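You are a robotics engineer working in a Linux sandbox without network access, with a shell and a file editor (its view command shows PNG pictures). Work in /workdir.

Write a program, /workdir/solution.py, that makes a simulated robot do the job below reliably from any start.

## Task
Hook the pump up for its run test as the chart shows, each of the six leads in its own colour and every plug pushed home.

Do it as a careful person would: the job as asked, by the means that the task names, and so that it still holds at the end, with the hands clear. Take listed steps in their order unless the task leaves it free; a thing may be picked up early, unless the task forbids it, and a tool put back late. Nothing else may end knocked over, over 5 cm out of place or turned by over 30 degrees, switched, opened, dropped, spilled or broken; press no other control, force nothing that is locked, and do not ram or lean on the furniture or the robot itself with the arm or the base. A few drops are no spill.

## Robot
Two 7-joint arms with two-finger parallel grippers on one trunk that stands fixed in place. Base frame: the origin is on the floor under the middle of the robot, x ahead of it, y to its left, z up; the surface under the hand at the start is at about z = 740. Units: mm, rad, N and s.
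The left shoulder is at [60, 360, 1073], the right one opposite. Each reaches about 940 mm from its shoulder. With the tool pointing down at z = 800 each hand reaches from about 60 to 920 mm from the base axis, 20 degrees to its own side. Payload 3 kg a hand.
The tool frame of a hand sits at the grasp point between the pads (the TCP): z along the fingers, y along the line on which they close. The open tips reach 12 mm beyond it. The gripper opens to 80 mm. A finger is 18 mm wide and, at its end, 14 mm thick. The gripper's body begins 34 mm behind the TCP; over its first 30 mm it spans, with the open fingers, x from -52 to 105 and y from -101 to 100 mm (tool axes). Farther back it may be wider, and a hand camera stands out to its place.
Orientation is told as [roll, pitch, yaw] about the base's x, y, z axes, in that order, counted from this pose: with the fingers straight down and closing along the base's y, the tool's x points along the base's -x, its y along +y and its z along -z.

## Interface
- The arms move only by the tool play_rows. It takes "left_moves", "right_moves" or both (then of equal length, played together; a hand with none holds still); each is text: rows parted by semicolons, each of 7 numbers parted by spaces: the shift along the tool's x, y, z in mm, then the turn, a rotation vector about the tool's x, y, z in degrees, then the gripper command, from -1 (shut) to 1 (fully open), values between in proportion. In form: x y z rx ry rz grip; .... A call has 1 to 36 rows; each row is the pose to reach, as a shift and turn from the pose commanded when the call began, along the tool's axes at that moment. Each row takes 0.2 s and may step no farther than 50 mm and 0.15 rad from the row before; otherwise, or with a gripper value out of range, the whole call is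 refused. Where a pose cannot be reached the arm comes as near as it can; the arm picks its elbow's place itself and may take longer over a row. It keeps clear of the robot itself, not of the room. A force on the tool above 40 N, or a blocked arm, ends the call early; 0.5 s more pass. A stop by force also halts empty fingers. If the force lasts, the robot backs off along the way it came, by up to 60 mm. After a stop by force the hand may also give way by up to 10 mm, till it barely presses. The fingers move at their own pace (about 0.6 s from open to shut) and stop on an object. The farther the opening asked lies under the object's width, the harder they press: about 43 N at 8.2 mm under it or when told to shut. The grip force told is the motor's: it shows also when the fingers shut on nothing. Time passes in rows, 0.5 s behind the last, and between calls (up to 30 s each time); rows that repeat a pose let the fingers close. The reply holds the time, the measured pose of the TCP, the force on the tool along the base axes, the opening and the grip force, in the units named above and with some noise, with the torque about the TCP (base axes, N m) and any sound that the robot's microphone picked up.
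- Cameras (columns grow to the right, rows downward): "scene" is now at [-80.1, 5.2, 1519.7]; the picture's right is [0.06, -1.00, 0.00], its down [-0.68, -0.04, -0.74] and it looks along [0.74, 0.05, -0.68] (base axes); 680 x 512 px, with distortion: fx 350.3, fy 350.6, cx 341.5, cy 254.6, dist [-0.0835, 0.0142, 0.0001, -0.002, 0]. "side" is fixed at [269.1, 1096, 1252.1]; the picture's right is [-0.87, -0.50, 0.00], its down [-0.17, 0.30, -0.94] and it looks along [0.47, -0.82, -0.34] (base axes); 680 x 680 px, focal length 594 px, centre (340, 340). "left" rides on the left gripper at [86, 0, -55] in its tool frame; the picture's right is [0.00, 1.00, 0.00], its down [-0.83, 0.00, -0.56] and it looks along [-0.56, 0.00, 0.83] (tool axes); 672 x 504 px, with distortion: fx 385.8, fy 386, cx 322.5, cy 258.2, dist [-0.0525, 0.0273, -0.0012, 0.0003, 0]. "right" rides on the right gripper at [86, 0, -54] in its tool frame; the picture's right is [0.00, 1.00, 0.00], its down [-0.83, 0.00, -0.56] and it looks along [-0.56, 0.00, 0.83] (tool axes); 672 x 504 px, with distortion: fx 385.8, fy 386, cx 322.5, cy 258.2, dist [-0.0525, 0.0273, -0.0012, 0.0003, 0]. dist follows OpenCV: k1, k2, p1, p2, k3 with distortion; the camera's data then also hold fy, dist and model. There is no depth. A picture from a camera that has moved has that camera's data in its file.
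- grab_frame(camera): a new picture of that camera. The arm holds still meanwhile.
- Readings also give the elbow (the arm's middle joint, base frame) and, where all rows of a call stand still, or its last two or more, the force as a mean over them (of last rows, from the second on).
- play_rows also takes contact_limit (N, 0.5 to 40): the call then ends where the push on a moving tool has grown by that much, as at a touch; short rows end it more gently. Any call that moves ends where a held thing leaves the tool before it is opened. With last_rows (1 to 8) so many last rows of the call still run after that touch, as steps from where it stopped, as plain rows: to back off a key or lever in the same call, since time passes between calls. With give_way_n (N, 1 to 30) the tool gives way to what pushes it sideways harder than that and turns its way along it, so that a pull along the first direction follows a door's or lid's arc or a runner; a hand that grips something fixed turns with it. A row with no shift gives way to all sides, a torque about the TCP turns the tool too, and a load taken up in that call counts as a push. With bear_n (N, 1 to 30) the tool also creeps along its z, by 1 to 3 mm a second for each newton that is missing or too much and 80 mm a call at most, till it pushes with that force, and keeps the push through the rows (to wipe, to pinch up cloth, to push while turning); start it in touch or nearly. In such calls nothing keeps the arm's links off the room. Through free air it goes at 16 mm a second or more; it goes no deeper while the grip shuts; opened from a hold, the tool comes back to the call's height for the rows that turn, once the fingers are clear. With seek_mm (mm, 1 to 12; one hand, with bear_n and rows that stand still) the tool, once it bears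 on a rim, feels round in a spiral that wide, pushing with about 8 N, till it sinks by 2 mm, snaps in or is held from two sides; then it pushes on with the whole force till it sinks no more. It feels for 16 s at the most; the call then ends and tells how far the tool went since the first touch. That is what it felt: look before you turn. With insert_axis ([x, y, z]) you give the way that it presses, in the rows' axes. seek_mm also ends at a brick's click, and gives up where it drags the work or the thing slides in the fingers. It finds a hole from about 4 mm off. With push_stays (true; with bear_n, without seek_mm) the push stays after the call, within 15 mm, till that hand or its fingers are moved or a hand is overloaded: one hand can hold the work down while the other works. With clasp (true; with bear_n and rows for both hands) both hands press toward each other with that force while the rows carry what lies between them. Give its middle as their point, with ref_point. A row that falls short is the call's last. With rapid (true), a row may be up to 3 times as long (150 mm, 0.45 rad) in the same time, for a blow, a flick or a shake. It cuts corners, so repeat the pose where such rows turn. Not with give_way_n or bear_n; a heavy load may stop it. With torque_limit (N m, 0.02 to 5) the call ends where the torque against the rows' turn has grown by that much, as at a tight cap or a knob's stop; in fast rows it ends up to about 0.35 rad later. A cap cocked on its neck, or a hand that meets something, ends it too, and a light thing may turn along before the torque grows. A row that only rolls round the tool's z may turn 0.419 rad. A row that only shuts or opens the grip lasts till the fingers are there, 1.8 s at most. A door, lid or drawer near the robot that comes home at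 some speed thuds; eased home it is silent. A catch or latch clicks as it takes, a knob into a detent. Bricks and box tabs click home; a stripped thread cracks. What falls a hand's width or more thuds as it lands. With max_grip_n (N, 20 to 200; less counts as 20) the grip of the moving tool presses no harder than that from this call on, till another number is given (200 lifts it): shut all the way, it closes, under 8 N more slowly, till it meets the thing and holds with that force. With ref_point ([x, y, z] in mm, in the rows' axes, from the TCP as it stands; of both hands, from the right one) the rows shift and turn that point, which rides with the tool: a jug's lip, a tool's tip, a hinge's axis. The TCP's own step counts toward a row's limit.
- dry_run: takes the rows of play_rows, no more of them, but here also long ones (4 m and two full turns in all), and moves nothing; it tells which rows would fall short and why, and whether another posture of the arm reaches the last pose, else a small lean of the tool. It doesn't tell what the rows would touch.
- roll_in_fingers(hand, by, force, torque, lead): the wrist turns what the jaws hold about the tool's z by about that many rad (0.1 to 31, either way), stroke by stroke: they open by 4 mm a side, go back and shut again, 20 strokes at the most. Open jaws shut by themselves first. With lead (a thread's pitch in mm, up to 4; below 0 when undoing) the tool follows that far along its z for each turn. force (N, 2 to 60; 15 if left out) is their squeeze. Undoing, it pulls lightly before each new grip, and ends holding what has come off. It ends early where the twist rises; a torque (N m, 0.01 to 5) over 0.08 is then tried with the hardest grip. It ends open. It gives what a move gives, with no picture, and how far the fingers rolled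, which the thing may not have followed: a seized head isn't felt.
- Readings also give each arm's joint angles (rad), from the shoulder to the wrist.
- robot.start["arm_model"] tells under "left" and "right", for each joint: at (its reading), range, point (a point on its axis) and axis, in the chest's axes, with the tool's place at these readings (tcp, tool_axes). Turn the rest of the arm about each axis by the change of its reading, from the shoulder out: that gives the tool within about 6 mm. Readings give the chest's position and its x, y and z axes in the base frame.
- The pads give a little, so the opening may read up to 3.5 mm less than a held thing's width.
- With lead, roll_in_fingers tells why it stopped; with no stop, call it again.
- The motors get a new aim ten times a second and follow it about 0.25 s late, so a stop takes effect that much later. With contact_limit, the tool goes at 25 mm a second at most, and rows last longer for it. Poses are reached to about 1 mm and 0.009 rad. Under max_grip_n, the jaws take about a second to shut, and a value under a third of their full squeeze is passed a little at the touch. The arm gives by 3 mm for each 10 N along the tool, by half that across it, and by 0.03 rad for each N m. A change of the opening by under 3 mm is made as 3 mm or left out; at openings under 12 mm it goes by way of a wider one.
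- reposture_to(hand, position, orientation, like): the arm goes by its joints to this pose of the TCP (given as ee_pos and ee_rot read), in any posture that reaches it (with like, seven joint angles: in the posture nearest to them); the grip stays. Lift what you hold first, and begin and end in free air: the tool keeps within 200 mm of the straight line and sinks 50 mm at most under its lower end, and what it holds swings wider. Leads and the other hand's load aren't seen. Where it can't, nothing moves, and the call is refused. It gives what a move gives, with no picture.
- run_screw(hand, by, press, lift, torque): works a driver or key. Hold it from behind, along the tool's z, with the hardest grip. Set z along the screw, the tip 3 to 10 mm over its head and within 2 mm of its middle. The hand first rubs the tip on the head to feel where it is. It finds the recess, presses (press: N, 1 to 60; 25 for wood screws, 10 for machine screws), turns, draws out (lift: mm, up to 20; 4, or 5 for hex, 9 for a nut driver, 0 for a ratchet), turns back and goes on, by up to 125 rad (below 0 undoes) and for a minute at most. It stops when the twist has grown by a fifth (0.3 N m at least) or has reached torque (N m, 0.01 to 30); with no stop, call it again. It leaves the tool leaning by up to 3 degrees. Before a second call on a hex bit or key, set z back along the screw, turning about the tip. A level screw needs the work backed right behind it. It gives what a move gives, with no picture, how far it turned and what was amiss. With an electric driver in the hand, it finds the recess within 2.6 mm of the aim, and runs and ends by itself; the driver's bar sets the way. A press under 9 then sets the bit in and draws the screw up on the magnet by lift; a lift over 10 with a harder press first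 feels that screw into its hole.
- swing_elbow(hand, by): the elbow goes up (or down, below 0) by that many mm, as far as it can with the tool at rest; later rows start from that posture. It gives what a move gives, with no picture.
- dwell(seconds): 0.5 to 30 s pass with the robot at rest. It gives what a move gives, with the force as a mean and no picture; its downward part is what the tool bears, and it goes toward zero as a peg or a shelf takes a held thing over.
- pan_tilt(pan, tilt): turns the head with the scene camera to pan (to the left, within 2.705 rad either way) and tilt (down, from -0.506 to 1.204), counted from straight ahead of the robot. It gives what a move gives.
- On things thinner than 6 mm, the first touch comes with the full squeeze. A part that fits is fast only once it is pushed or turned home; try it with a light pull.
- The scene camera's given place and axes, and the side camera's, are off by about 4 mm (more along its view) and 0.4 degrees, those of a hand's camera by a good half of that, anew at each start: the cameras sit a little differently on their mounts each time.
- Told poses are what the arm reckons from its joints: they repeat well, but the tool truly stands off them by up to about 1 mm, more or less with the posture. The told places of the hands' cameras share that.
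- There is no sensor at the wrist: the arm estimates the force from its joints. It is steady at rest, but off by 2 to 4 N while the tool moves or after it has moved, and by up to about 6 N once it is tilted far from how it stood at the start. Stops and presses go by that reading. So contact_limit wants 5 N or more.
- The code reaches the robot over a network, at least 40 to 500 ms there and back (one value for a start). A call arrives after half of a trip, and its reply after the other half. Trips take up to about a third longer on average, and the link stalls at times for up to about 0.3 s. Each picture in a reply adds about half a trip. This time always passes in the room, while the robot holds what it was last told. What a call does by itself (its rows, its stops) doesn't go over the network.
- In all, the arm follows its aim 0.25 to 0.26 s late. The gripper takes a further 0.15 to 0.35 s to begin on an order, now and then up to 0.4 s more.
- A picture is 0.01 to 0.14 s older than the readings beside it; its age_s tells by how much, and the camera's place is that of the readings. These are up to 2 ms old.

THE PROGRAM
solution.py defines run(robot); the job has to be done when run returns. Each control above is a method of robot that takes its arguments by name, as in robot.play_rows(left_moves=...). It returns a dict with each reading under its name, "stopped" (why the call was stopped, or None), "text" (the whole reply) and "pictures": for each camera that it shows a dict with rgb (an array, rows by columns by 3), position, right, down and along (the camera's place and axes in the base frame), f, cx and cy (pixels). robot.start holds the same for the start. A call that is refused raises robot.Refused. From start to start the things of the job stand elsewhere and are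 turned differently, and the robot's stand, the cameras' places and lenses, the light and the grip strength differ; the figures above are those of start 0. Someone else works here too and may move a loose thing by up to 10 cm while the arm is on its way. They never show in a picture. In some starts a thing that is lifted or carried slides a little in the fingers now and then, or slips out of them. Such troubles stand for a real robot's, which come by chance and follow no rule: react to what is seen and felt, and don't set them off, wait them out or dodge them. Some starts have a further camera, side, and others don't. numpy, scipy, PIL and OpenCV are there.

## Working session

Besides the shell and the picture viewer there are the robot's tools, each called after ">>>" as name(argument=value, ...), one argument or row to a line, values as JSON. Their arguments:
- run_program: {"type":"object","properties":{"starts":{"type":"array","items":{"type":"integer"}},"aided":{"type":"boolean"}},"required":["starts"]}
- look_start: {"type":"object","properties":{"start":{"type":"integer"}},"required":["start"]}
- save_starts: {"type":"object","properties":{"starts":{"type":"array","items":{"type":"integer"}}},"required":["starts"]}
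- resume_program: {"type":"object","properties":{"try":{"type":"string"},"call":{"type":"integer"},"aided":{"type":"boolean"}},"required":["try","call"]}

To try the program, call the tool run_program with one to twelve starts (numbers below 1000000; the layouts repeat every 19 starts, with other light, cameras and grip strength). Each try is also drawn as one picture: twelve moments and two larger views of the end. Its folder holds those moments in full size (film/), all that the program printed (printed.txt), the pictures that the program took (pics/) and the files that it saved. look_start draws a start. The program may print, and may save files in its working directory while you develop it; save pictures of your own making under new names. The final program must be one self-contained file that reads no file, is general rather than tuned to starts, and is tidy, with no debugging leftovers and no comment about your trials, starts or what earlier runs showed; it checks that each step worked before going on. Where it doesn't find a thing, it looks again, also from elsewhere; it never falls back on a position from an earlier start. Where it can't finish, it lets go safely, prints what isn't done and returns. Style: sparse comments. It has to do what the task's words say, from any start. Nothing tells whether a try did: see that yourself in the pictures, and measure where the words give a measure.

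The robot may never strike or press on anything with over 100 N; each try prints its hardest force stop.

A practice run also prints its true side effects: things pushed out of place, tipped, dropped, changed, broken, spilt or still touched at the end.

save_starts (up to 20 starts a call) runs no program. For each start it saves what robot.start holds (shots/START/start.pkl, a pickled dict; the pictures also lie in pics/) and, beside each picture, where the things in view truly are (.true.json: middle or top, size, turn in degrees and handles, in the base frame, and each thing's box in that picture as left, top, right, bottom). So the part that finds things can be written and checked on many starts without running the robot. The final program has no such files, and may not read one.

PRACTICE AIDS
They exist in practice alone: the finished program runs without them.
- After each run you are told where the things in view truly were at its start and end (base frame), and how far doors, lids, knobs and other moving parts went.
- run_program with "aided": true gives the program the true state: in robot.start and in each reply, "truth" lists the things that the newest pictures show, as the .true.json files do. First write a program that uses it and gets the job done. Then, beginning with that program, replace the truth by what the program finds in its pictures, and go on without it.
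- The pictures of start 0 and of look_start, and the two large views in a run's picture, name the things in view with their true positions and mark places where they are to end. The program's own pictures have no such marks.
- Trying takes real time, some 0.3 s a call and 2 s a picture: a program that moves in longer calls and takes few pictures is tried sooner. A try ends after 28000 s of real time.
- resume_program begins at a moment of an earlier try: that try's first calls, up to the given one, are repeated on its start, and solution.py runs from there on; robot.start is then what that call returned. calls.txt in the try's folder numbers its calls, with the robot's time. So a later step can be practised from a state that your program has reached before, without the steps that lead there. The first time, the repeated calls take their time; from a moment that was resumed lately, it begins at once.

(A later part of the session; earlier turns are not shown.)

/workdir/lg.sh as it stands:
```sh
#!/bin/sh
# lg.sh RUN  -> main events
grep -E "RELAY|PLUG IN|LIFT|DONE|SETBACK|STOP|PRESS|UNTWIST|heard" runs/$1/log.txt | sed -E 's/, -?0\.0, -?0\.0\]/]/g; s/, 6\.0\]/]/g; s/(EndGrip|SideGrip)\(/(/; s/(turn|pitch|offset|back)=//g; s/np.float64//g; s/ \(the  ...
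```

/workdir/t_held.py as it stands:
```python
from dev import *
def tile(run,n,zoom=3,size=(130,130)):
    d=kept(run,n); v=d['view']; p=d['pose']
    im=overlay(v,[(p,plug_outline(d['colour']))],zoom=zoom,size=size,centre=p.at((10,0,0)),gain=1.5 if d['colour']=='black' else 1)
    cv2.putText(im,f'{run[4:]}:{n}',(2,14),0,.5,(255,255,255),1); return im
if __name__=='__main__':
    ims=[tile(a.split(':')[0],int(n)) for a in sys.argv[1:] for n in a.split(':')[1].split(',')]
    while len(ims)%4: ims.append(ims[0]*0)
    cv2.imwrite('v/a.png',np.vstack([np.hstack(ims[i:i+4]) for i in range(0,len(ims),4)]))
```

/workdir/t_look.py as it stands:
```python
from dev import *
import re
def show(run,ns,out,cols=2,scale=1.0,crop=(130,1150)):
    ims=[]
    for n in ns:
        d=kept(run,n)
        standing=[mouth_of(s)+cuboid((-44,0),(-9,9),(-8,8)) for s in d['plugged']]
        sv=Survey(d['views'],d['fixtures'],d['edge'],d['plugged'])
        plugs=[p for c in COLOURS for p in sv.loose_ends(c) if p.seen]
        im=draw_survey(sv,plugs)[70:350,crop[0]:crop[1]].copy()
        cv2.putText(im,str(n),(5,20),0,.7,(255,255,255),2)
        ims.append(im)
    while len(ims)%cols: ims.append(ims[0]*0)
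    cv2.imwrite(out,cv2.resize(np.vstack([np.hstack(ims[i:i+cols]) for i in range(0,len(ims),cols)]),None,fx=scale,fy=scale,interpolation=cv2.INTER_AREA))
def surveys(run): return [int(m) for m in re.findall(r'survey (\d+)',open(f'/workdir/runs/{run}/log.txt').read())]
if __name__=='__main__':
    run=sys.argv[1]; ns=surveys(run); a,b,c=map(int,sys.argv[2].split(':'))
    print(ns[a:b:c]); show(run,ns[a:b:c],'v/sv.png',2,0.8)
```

View /workdir/v/a.png

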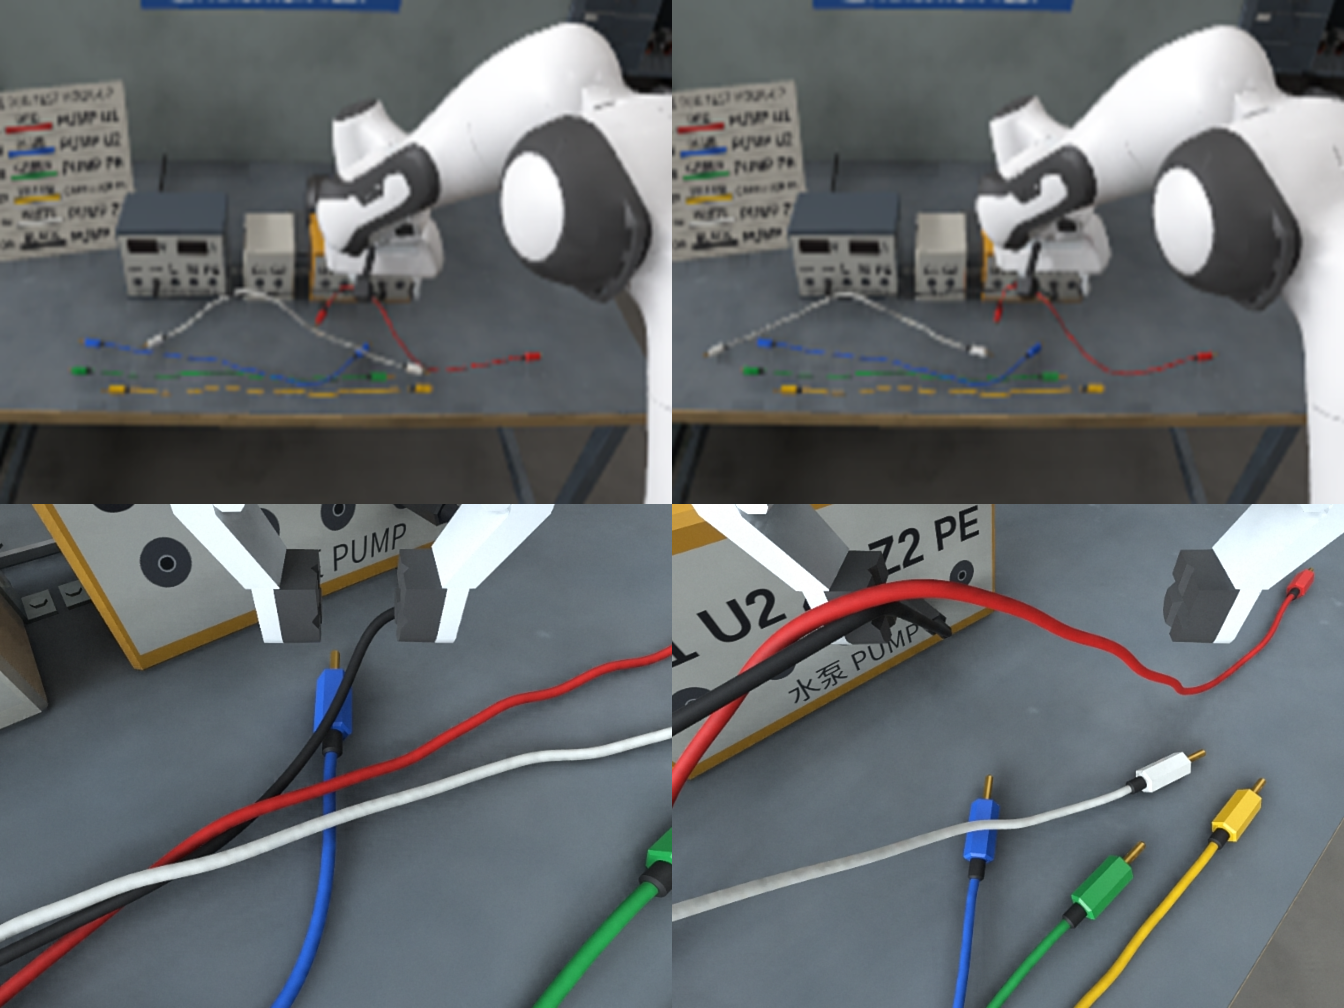

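```bash
cd /workdir && ./lg.sh 018_start4 110 | cut -c1-115; ./lg.sh 018_start8 115 | grep -B1 -A1 STOP
```

```text
[11s c17] LIFT yellow left pinch [-228.2, -47.5, 12.0][-63.4, -0.0, 180.0] 358 of 379 + 129.00 to [-120.0, 348
[62s c28]    heard: thud
[65s c33] RELAY  blue left [-54.8, 373.2][89.3] to [-120.0, 228.0][84.0] (-90, 30, 4)
[91s c54] RELAY  red left [-47.8, 157.9][95.2] to [-120.0, 84.0][84.0] (-90, 30, 4)
[115s c72] RELAY  blue right [-64.0, -173.6][-92.2] to [-126.0, -372.0][-84.0] (90, 30, 4)
[142s c93] RELAY  white right [-55.0, -112.3][-62.8] to [-150.0, -192.0][-84.0] (90, 30, 4)
[169s c115] RELAY  white left [-83.0, 343.7][88.6] to [-216.0, 432.0][84.0] (-90, 30, 4)
[193s c138] RELAY  red right [-23.3, -395.5][-83.6] to [-120.0, -528.0][-84.0] (0, 0, 0)
[222s c157] PLUG IN white capacitor C2 left [-214.3, 432.3][85.9] (0, 29, 8) 
[249s c172]    STOP stopped in row 8 (left hand): the force on the tool passed its limit at 42 N
[262s c178] DONE capacitor C2 True
[268s c185] PLUG IN white pump Z1 right [-178.7, -113.2][-112.2] (0, 29, 8) crowded
[304s c204] DONE pump Z1 True
[309s c211] PLUG IN black pump Z2 right [-97.4, -316.0][-69.9] (0, 29, 8) crowded
[338s c229] DONE pump Z2 True
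[344s c236] PLUG IN black tester COM left [-161.9, 232.0][93.1] (0, 33, 11) 
[374s c254] DONE tester COM True
[380s c261] PLUG IN red pump U1 right [-112.7, -528.2][-84.4] (0, 29, 8) 
[410s c278] DONE pump U1 True
[415s c292] RELAY tug blue right [-132.0, -370.9][-72.9] to [-150.0, -552.0][-84.0] (0, 0, 0)
[444s c313] RELAY  red left [-57.3, -5.9][56.6] to [-168.0, 324.0][84.0] (-84, 30, 4)
[458s c320] SETBACK the fingers didn't close on the plug
[468s c349] RELAY tug blue right [-142.5, -553.2][-86.3] to [-192.0, -564.0][-84.0] (0, 0, 0)
[497s c370] RELAY  blue right [-80.8, -36.4][61.6] to [-120.0, 96.0][84.0] (-90, 30, 4)
[511s c377] SETBACK the fingers didn't close on the plug
[523s c390] LIFT blue right pinch [-129.5, -123.8, 14.4][-76.7, -22.0, 180.0] 418 of 509 + 0 to [-120.0, 108.0
[542s c398] SETBACK the cord didn't follow
[564s c410] PLUG IN green tester PE left [-205.6, 334.2][91.8] (0, 33, 11) 
[593s c427] DONE tester PE True
[598s c434] PLUG IN green pump PE right [-193.5, -228.0][-84.6] (0, 29, 8) crowded
[632s c454] DONE pump PE True
[636s c461] PLUG IN yellow tester AUX left [-147.8, 396.6][175.4] (0, 33, 11) 
[670s c478] DONE tester AUX True
[672s c480] UNTWIST left [-69.6, 264.2, 182.6][179.6, -28.9, 179.8] [-121.5, 235.0, 275.2][180.0, 15.0, 180.0]
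[677s c481] UNTWIST right [-141.1, -309.0, 278.9][179.8, 12.6, -179.9] [-121.5, -235.0, 275.2][180.0, 15.0, 18
[686s c493] LIFT red right pinch [-146.8, -112.5, 14.3][-157.6, -20.0, -180.0] 358 of 394 + 100.00 to [-168.0,
[707s c501] SETBACK the cord didn't follow
[725s c510] PLUG IN red tester L left [-79.9, -49.2][-22.8] (0, 33, 11) 
[733s c514] SETBACK the plug isn't where it was seen
[741s c519] PLUG IN red tester L left [-80.0, -49.1][-23.0] (0, 33, 11) 
[748s c523] SETBACK the plug isn't where it was seen
[755s c528] PLUG IN blue pump U2 right [-166.6, -477.9][-102.0] (0, 29, 8) 
[785s c545] DONE pump U2 True
[788s c551] RELAY  yellow right [-147.5, -52.6][-138.0] to [-192.0, 36.0][-84.0] (90, 30, 4)
[802s c558] SETBACK the fingers didn't close on the plug
[813s c571] LIFT yellow left pinch [-111.9, -12.7, 14.3][83.8, -20.0, 180.0] 438 of 519 + 0.00 to [-192.0, 564
[819s c575]    STOP stopped in row 5 (left hand): the force on the tool passed its limit at 41 N
[821s c575] SETBACK stopped in row 5 (left hand): the force on the tool passed its limit at 41 N
[831s c589] RELAY  yellow right [-146.4, -57.2][-130.5] to [-192.0, 12.0][-84.0] (180, 22, 7)
[848s c598]    STOP stopped in row 1 (right hand): the force on the tool passed its limit at 40 N
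[849s c598] SETBACK stopped in row 1 (right hand): the force on the tool passed its limit at 40 N
[852s c600]    STOP stopped in row 8 (right hand): the force on the tool passed its limit at 40 N
[867s c607] PLUG IN yellow capacitor C1 left [-173.1, -7.6][-75.5] (0, 26, 8) 
[897s c626] DONE capacitor C1 True
[897s c627]    STOP stopped in row 5 (left hand): the force on the tool passed its limit at 57 N
[898s c627] UNTWIST left [-83.6, 58.7, 183.8][175.2, -13.9, 178.7] [-121.5, 235.0, 275.2][180.0, 15.0, 180.0]
[898s c628]    STOP stopped (left hand): the force on the tool passed its limit at 62 N
[899s c628] UNTWIST right [-247.3, -373.0, 321.3][179.9, 5.7, 179.9] [-121.5, -235.0, 275.2][180.0, 15.0, 180.
[901s c630]    STOP stopped in row 2 (left hand): the force on the tool passed its limit at 49 N
[902s c637] RELAY  red right [-90.0, 24.0][-150.0] to [-192.0, -132.0][-84.0] (180, 22, -13)
[902s c638]    STOP stopped in row 2 (left hand): the force on the tool passed its limit at 50 N
[904s c638] SETBACK stopped in row 2 (left hand): the force on the tool passed its limit at 50 N
[904s c639]    STOP stopped in row 3 (left hand): the force on the tool passed its limit at 49 N
[905s c639] UNTWIST left [-114.7, 56.3, 183.8][173.9, -7.1, 177.7] [-121.5, 235.0, 275.2][180.0, 15.0, 180.0]
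[905s c640]    STOP stopped (left hand): the force on the tool passed its limit at 49 N
[906s c640] UNTWIST right [-299.0, -428.9, 340.3][179.9, 1.5, 179.5] [-121.5, -235.0, 275.2][180.0, 15.0, 180.
[907s c642]    STOP stopped in row 2 (left hand): the force on the tool passed its limit at 50 N
[908s c648] RELAY  red left [-90.7, 21.4][-152.8] to [-168.0, 216.0][84.0] (90, 30, 4)
[922s c656] SETBACK the fingers didn't close on the plug
[932s c666] RELAY  red left [-89.3, 37.5][-155.3] to [-168.0, 264.0][84.0] (0, 0, -13)
[942s c670] SETBACK the plug isn't where it was seen
[952s c679] LIFT red left pinch [-129.7, 18.0, 12.0][-133.5, -0.0, -180.0] 277 of 348 + 0 to [-168.0, 264.0][8
[985s c699] RELAY  blue right [-132.1, -32.8][141.7] to [-180.0, 264.0][84.0] SkewGrip(-31, 31, 3)
[1019s c718] PLUG IN blue tester N left [-171.8, 245.9][70.7] (0, 33, 11) 
[1056s c738] DONE tester N True
[1059s c745] RELAY  red left [-109.0, 63.2][167.4] to [-168.0, 264.0][84.0] (0, 0, -7)
[1070s c749] SETBACK the plug isn't where it was seen
[1081s c769] RELAY  red left [-108.8, 62.6][167.9] to [-168.0, 264.0][84.0] (180, 0, 0)
[1095s c778]    STOP stopped in row 14 (left hand): the force on the tool passed its limit at 68 N
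[1100s c778] SETBACK stopped in row 14 (left hand): the force on the tool passed its limit at 68 N
[1111s c783]    STOP stopped in row 5 (left hand): the force on the tool passed its limit at 54 N
[1112s c783] UNTWIST left [-126.6, 155.2, 179.7][140.5, -1.0, 177.2] [-121.5, 235.0, 275.2][180.0, 15.0, 180.0
[1112s c784]    STOP stopped (left hand): the force on the tool passed its limit at 49 N
[1113s c784] UNTWIST right [-245.2, -370.1, 320.7][180.0, 5.8, -179.9] [-121.5, -235.0, 275.2][180.0, 15.0, 18
[1115s c786]    STOP stopped in row 3 (left hand): the force on the tool passed its limit at 58 N
[1116s c795] RELAY  red left [-134.9, 120.0][115.9] to [-168.0, 264.0][84.0] SkewGrip(-18, 31, 3)
[1124s c799] SETBACK the plug isn't where it was seen
[1134s c809] LIFT red left pinch [-191.6, 90.7, 14.4][-105.7, -22.0, -180.0] 271 of 367 + 0 to [-168.0, 264.0]
[1167s c828] RELAY  red left [-121.1, 130.0][107.9] to [-168.0, 264.0][84.0] (180, 22, -7)
[1196s c846] PLUG IN red tester L left [-165.9, 243.8][81.0] (0, 33, 11) 
[1201s c849] SETBACK the plug isn't where it was seen
[1209s c854] PLUG IN red tester L left [-166.1, 243.5][81.1] (0, 33, 11) 
[1214s c857] SETBACK the plug isn't where it was seen
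[1222s c862] PLUG IN red tester L left [-165.9, 243.6][80.9] (0, 33, 11) 
[1227s c865] SETBACK the plug isn't where it was seen
[1235s c870] PLUG IN red tester L left [-165.5, 243.7][81.2] (0, 33, 11) 
[1261s c884] SETBACK the plug sat badly in the fingers
[1264s c892] LIFT red left pinch [-176.0, 198.8, 12.0][-90.4, -0.0, -180.0] 362 of 378 + 0 to [-174.0, 276.0][
[1287s c913] RELAY  red left [-156.3, 234.7][54.2] to [-186.0, 264.0][84.0] (-90, 30, 4)
[1310s c935] RELAY  red left [-166.4, 246.1][64.0] to [-168.0, 288.0][84.0] (0, 0, 0)
[1336s c957] LIFT red left pinch [-179.0, 219.2, 12.0][-80.7, -0.0, 180.0] 383 of 399 + 0 to [-168.0, 300.0][8
[1359s c974] LIFT red left pinch [-165.9, 219.9, 12.0][-93.6, -0.0, 180.0] 378 of 394 + 0 to [-174.0, 288.0][8
[1382s c993] RELAY  red left [-155.2, 247.5][53.9] to [-168.0, 264.0][84.0] (-90, 30, 4)
[1394s c999] SETBACK the fingers didn't close on the plug
[1401s c1009] LIFT red left pinch [-160.4, 215.0, 12.0][-116.1, -0.0, -180.0] 374 of 390 + 0 to [-168.0, 264.0
[1424s c1026] LIFT red left pinch [-176.9, 207.9, 12.0][-103.7, -0.0, -180.0] 371 of 387 + 0 to [-168.0, 264.0
[1448s c1043] LIFT red left pinch [-178.9, 208.0, 12.0][-103.7, -0.0, -180.0] 373 of 389 + 0 to [-168.0, 264.0
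[1471s c1060] LIFT red left pinch [-177.2, 210.8, 12.0][-110.1, -0.0, -180.0] 373 of 389 + 0 to [-168.0, 264.0
[1494s c1077] LIFT red left pinch [-180.7, 208.6, 12.0][-104.6, -0.0, -180.0] 374 of 390 + 0 to [-168.0, 264.0
[1517s c1094] LIFT red left pinch [-179.2, 208.8, 12.0][-110.3, -0.0, -180.0] 374 of 390 + 0 to [-168.0, 264.0
[107s c86] RELAY  blue left [-33.5, 309.0][78.9] to [-167.0, 504.0][84.0] (-90, 30, 4)
[117s c93]    STOP stopped in row 7 (left hand): the held thing left the tool
[119s c93] SETBACK stopped in row 7 (left hand): the held thing left the tool
--
[382s c287] PLUG IN blue pump U2 left [-118.5, -144.6][-120.1] (0, 29, 8) crowded
[391s c292]    STOP stopped in row 4 (left hand): the force on the tool passed its limit at 54 N
[393s c292] SETBACK stopped in row 4 (left hand): the force on the tool passed its limit at 54 N
```

```bash
cd /workdir && python3 t_look.py 018_start4 0:24:2
```

```text
[2, 6, 10, 14, 20, 28, 36, 40, 44, 50, 58, 62]
```

View /workdir/v/sv.png

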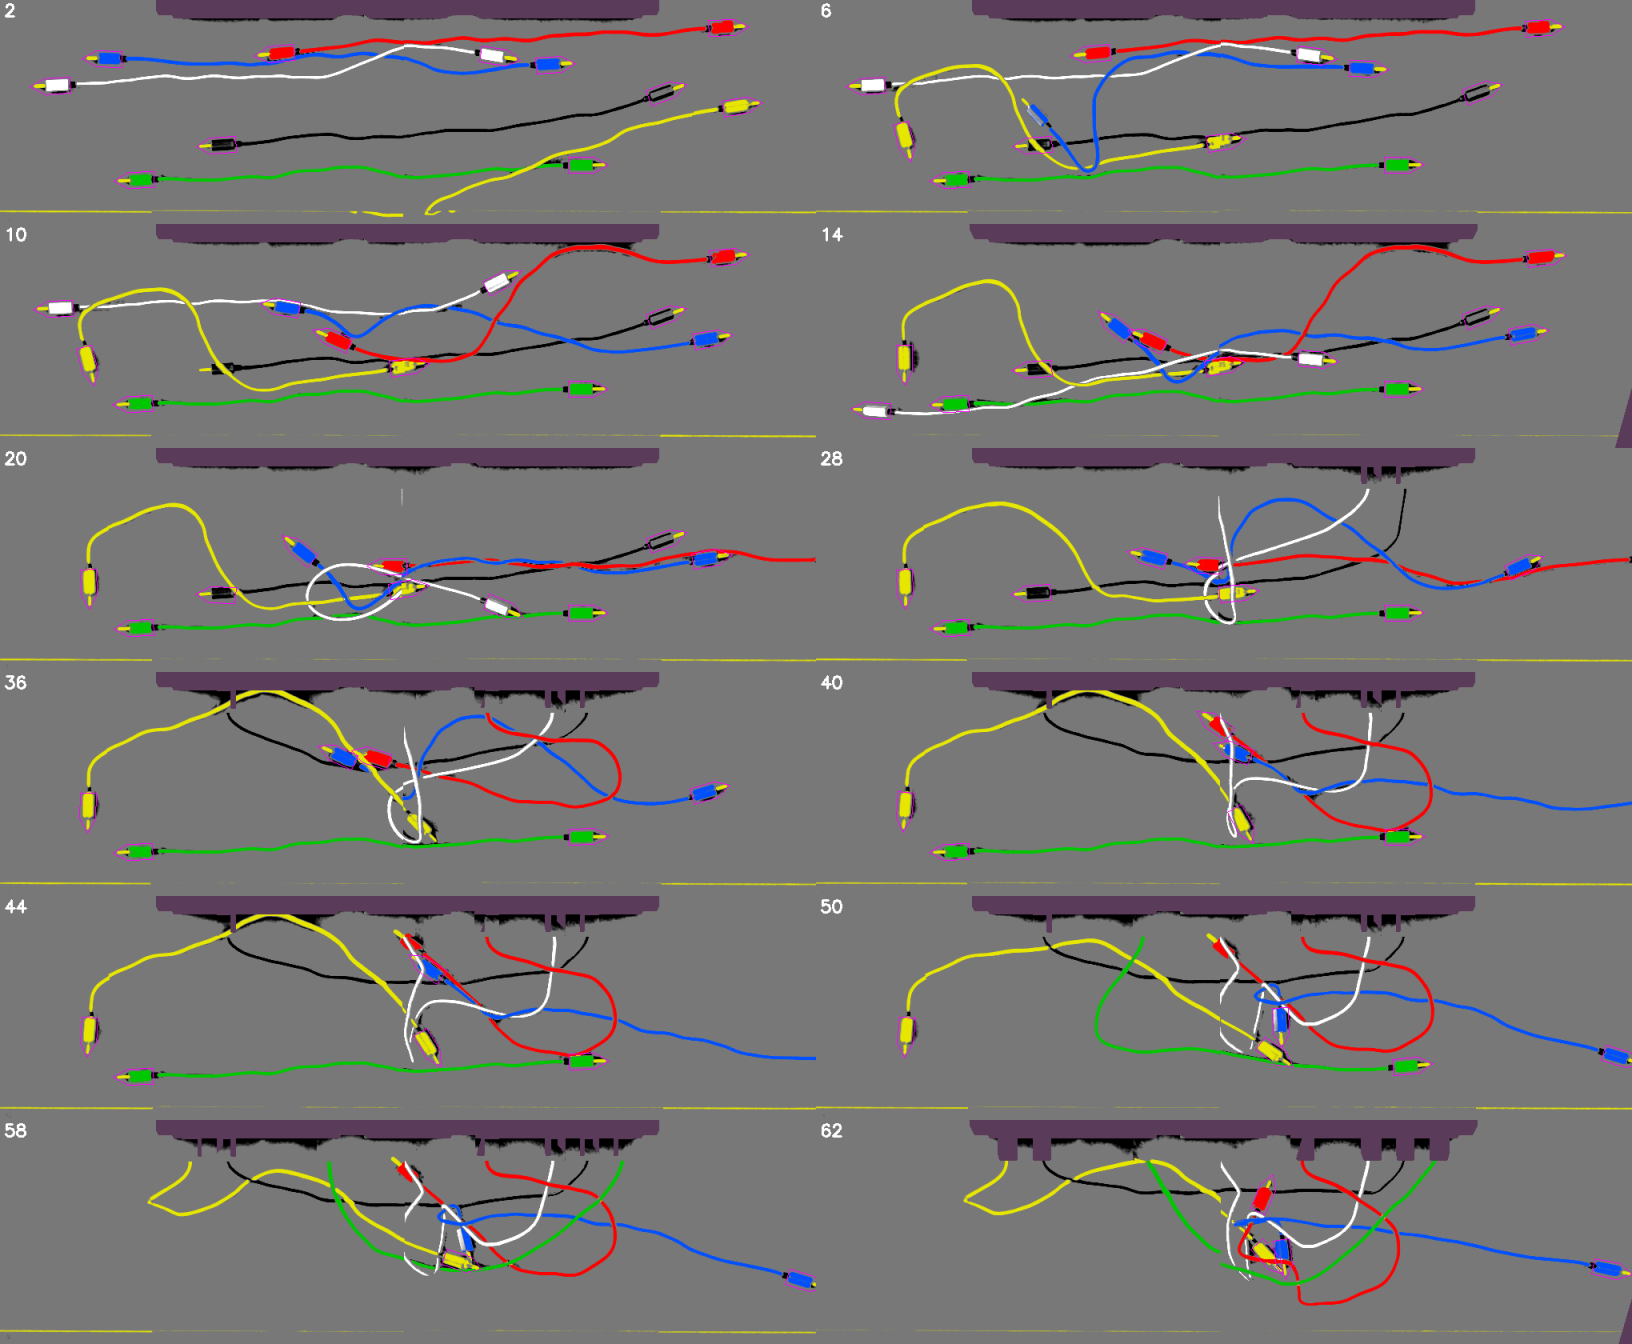

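```bash
cd /workdir
grep -E "close" runs/018_start4/log.txt | awk '{print $1,$4,$11}' | awk '$3<0.5' | tr '\n' ';'; grep -h -B1 "isn't where" runs/018_*/log.txt | grep -c close; python3 t_held.py $(grep -B1 "plug isn't where" runs/018_start4/log.txt | grep close | awk '{printf "%s%s", (NR==1?"018_start4:":","), $4}')
```

```text
[458s the ;[511s the ;[802s the ;[922s the ;[1394s the ;8
```

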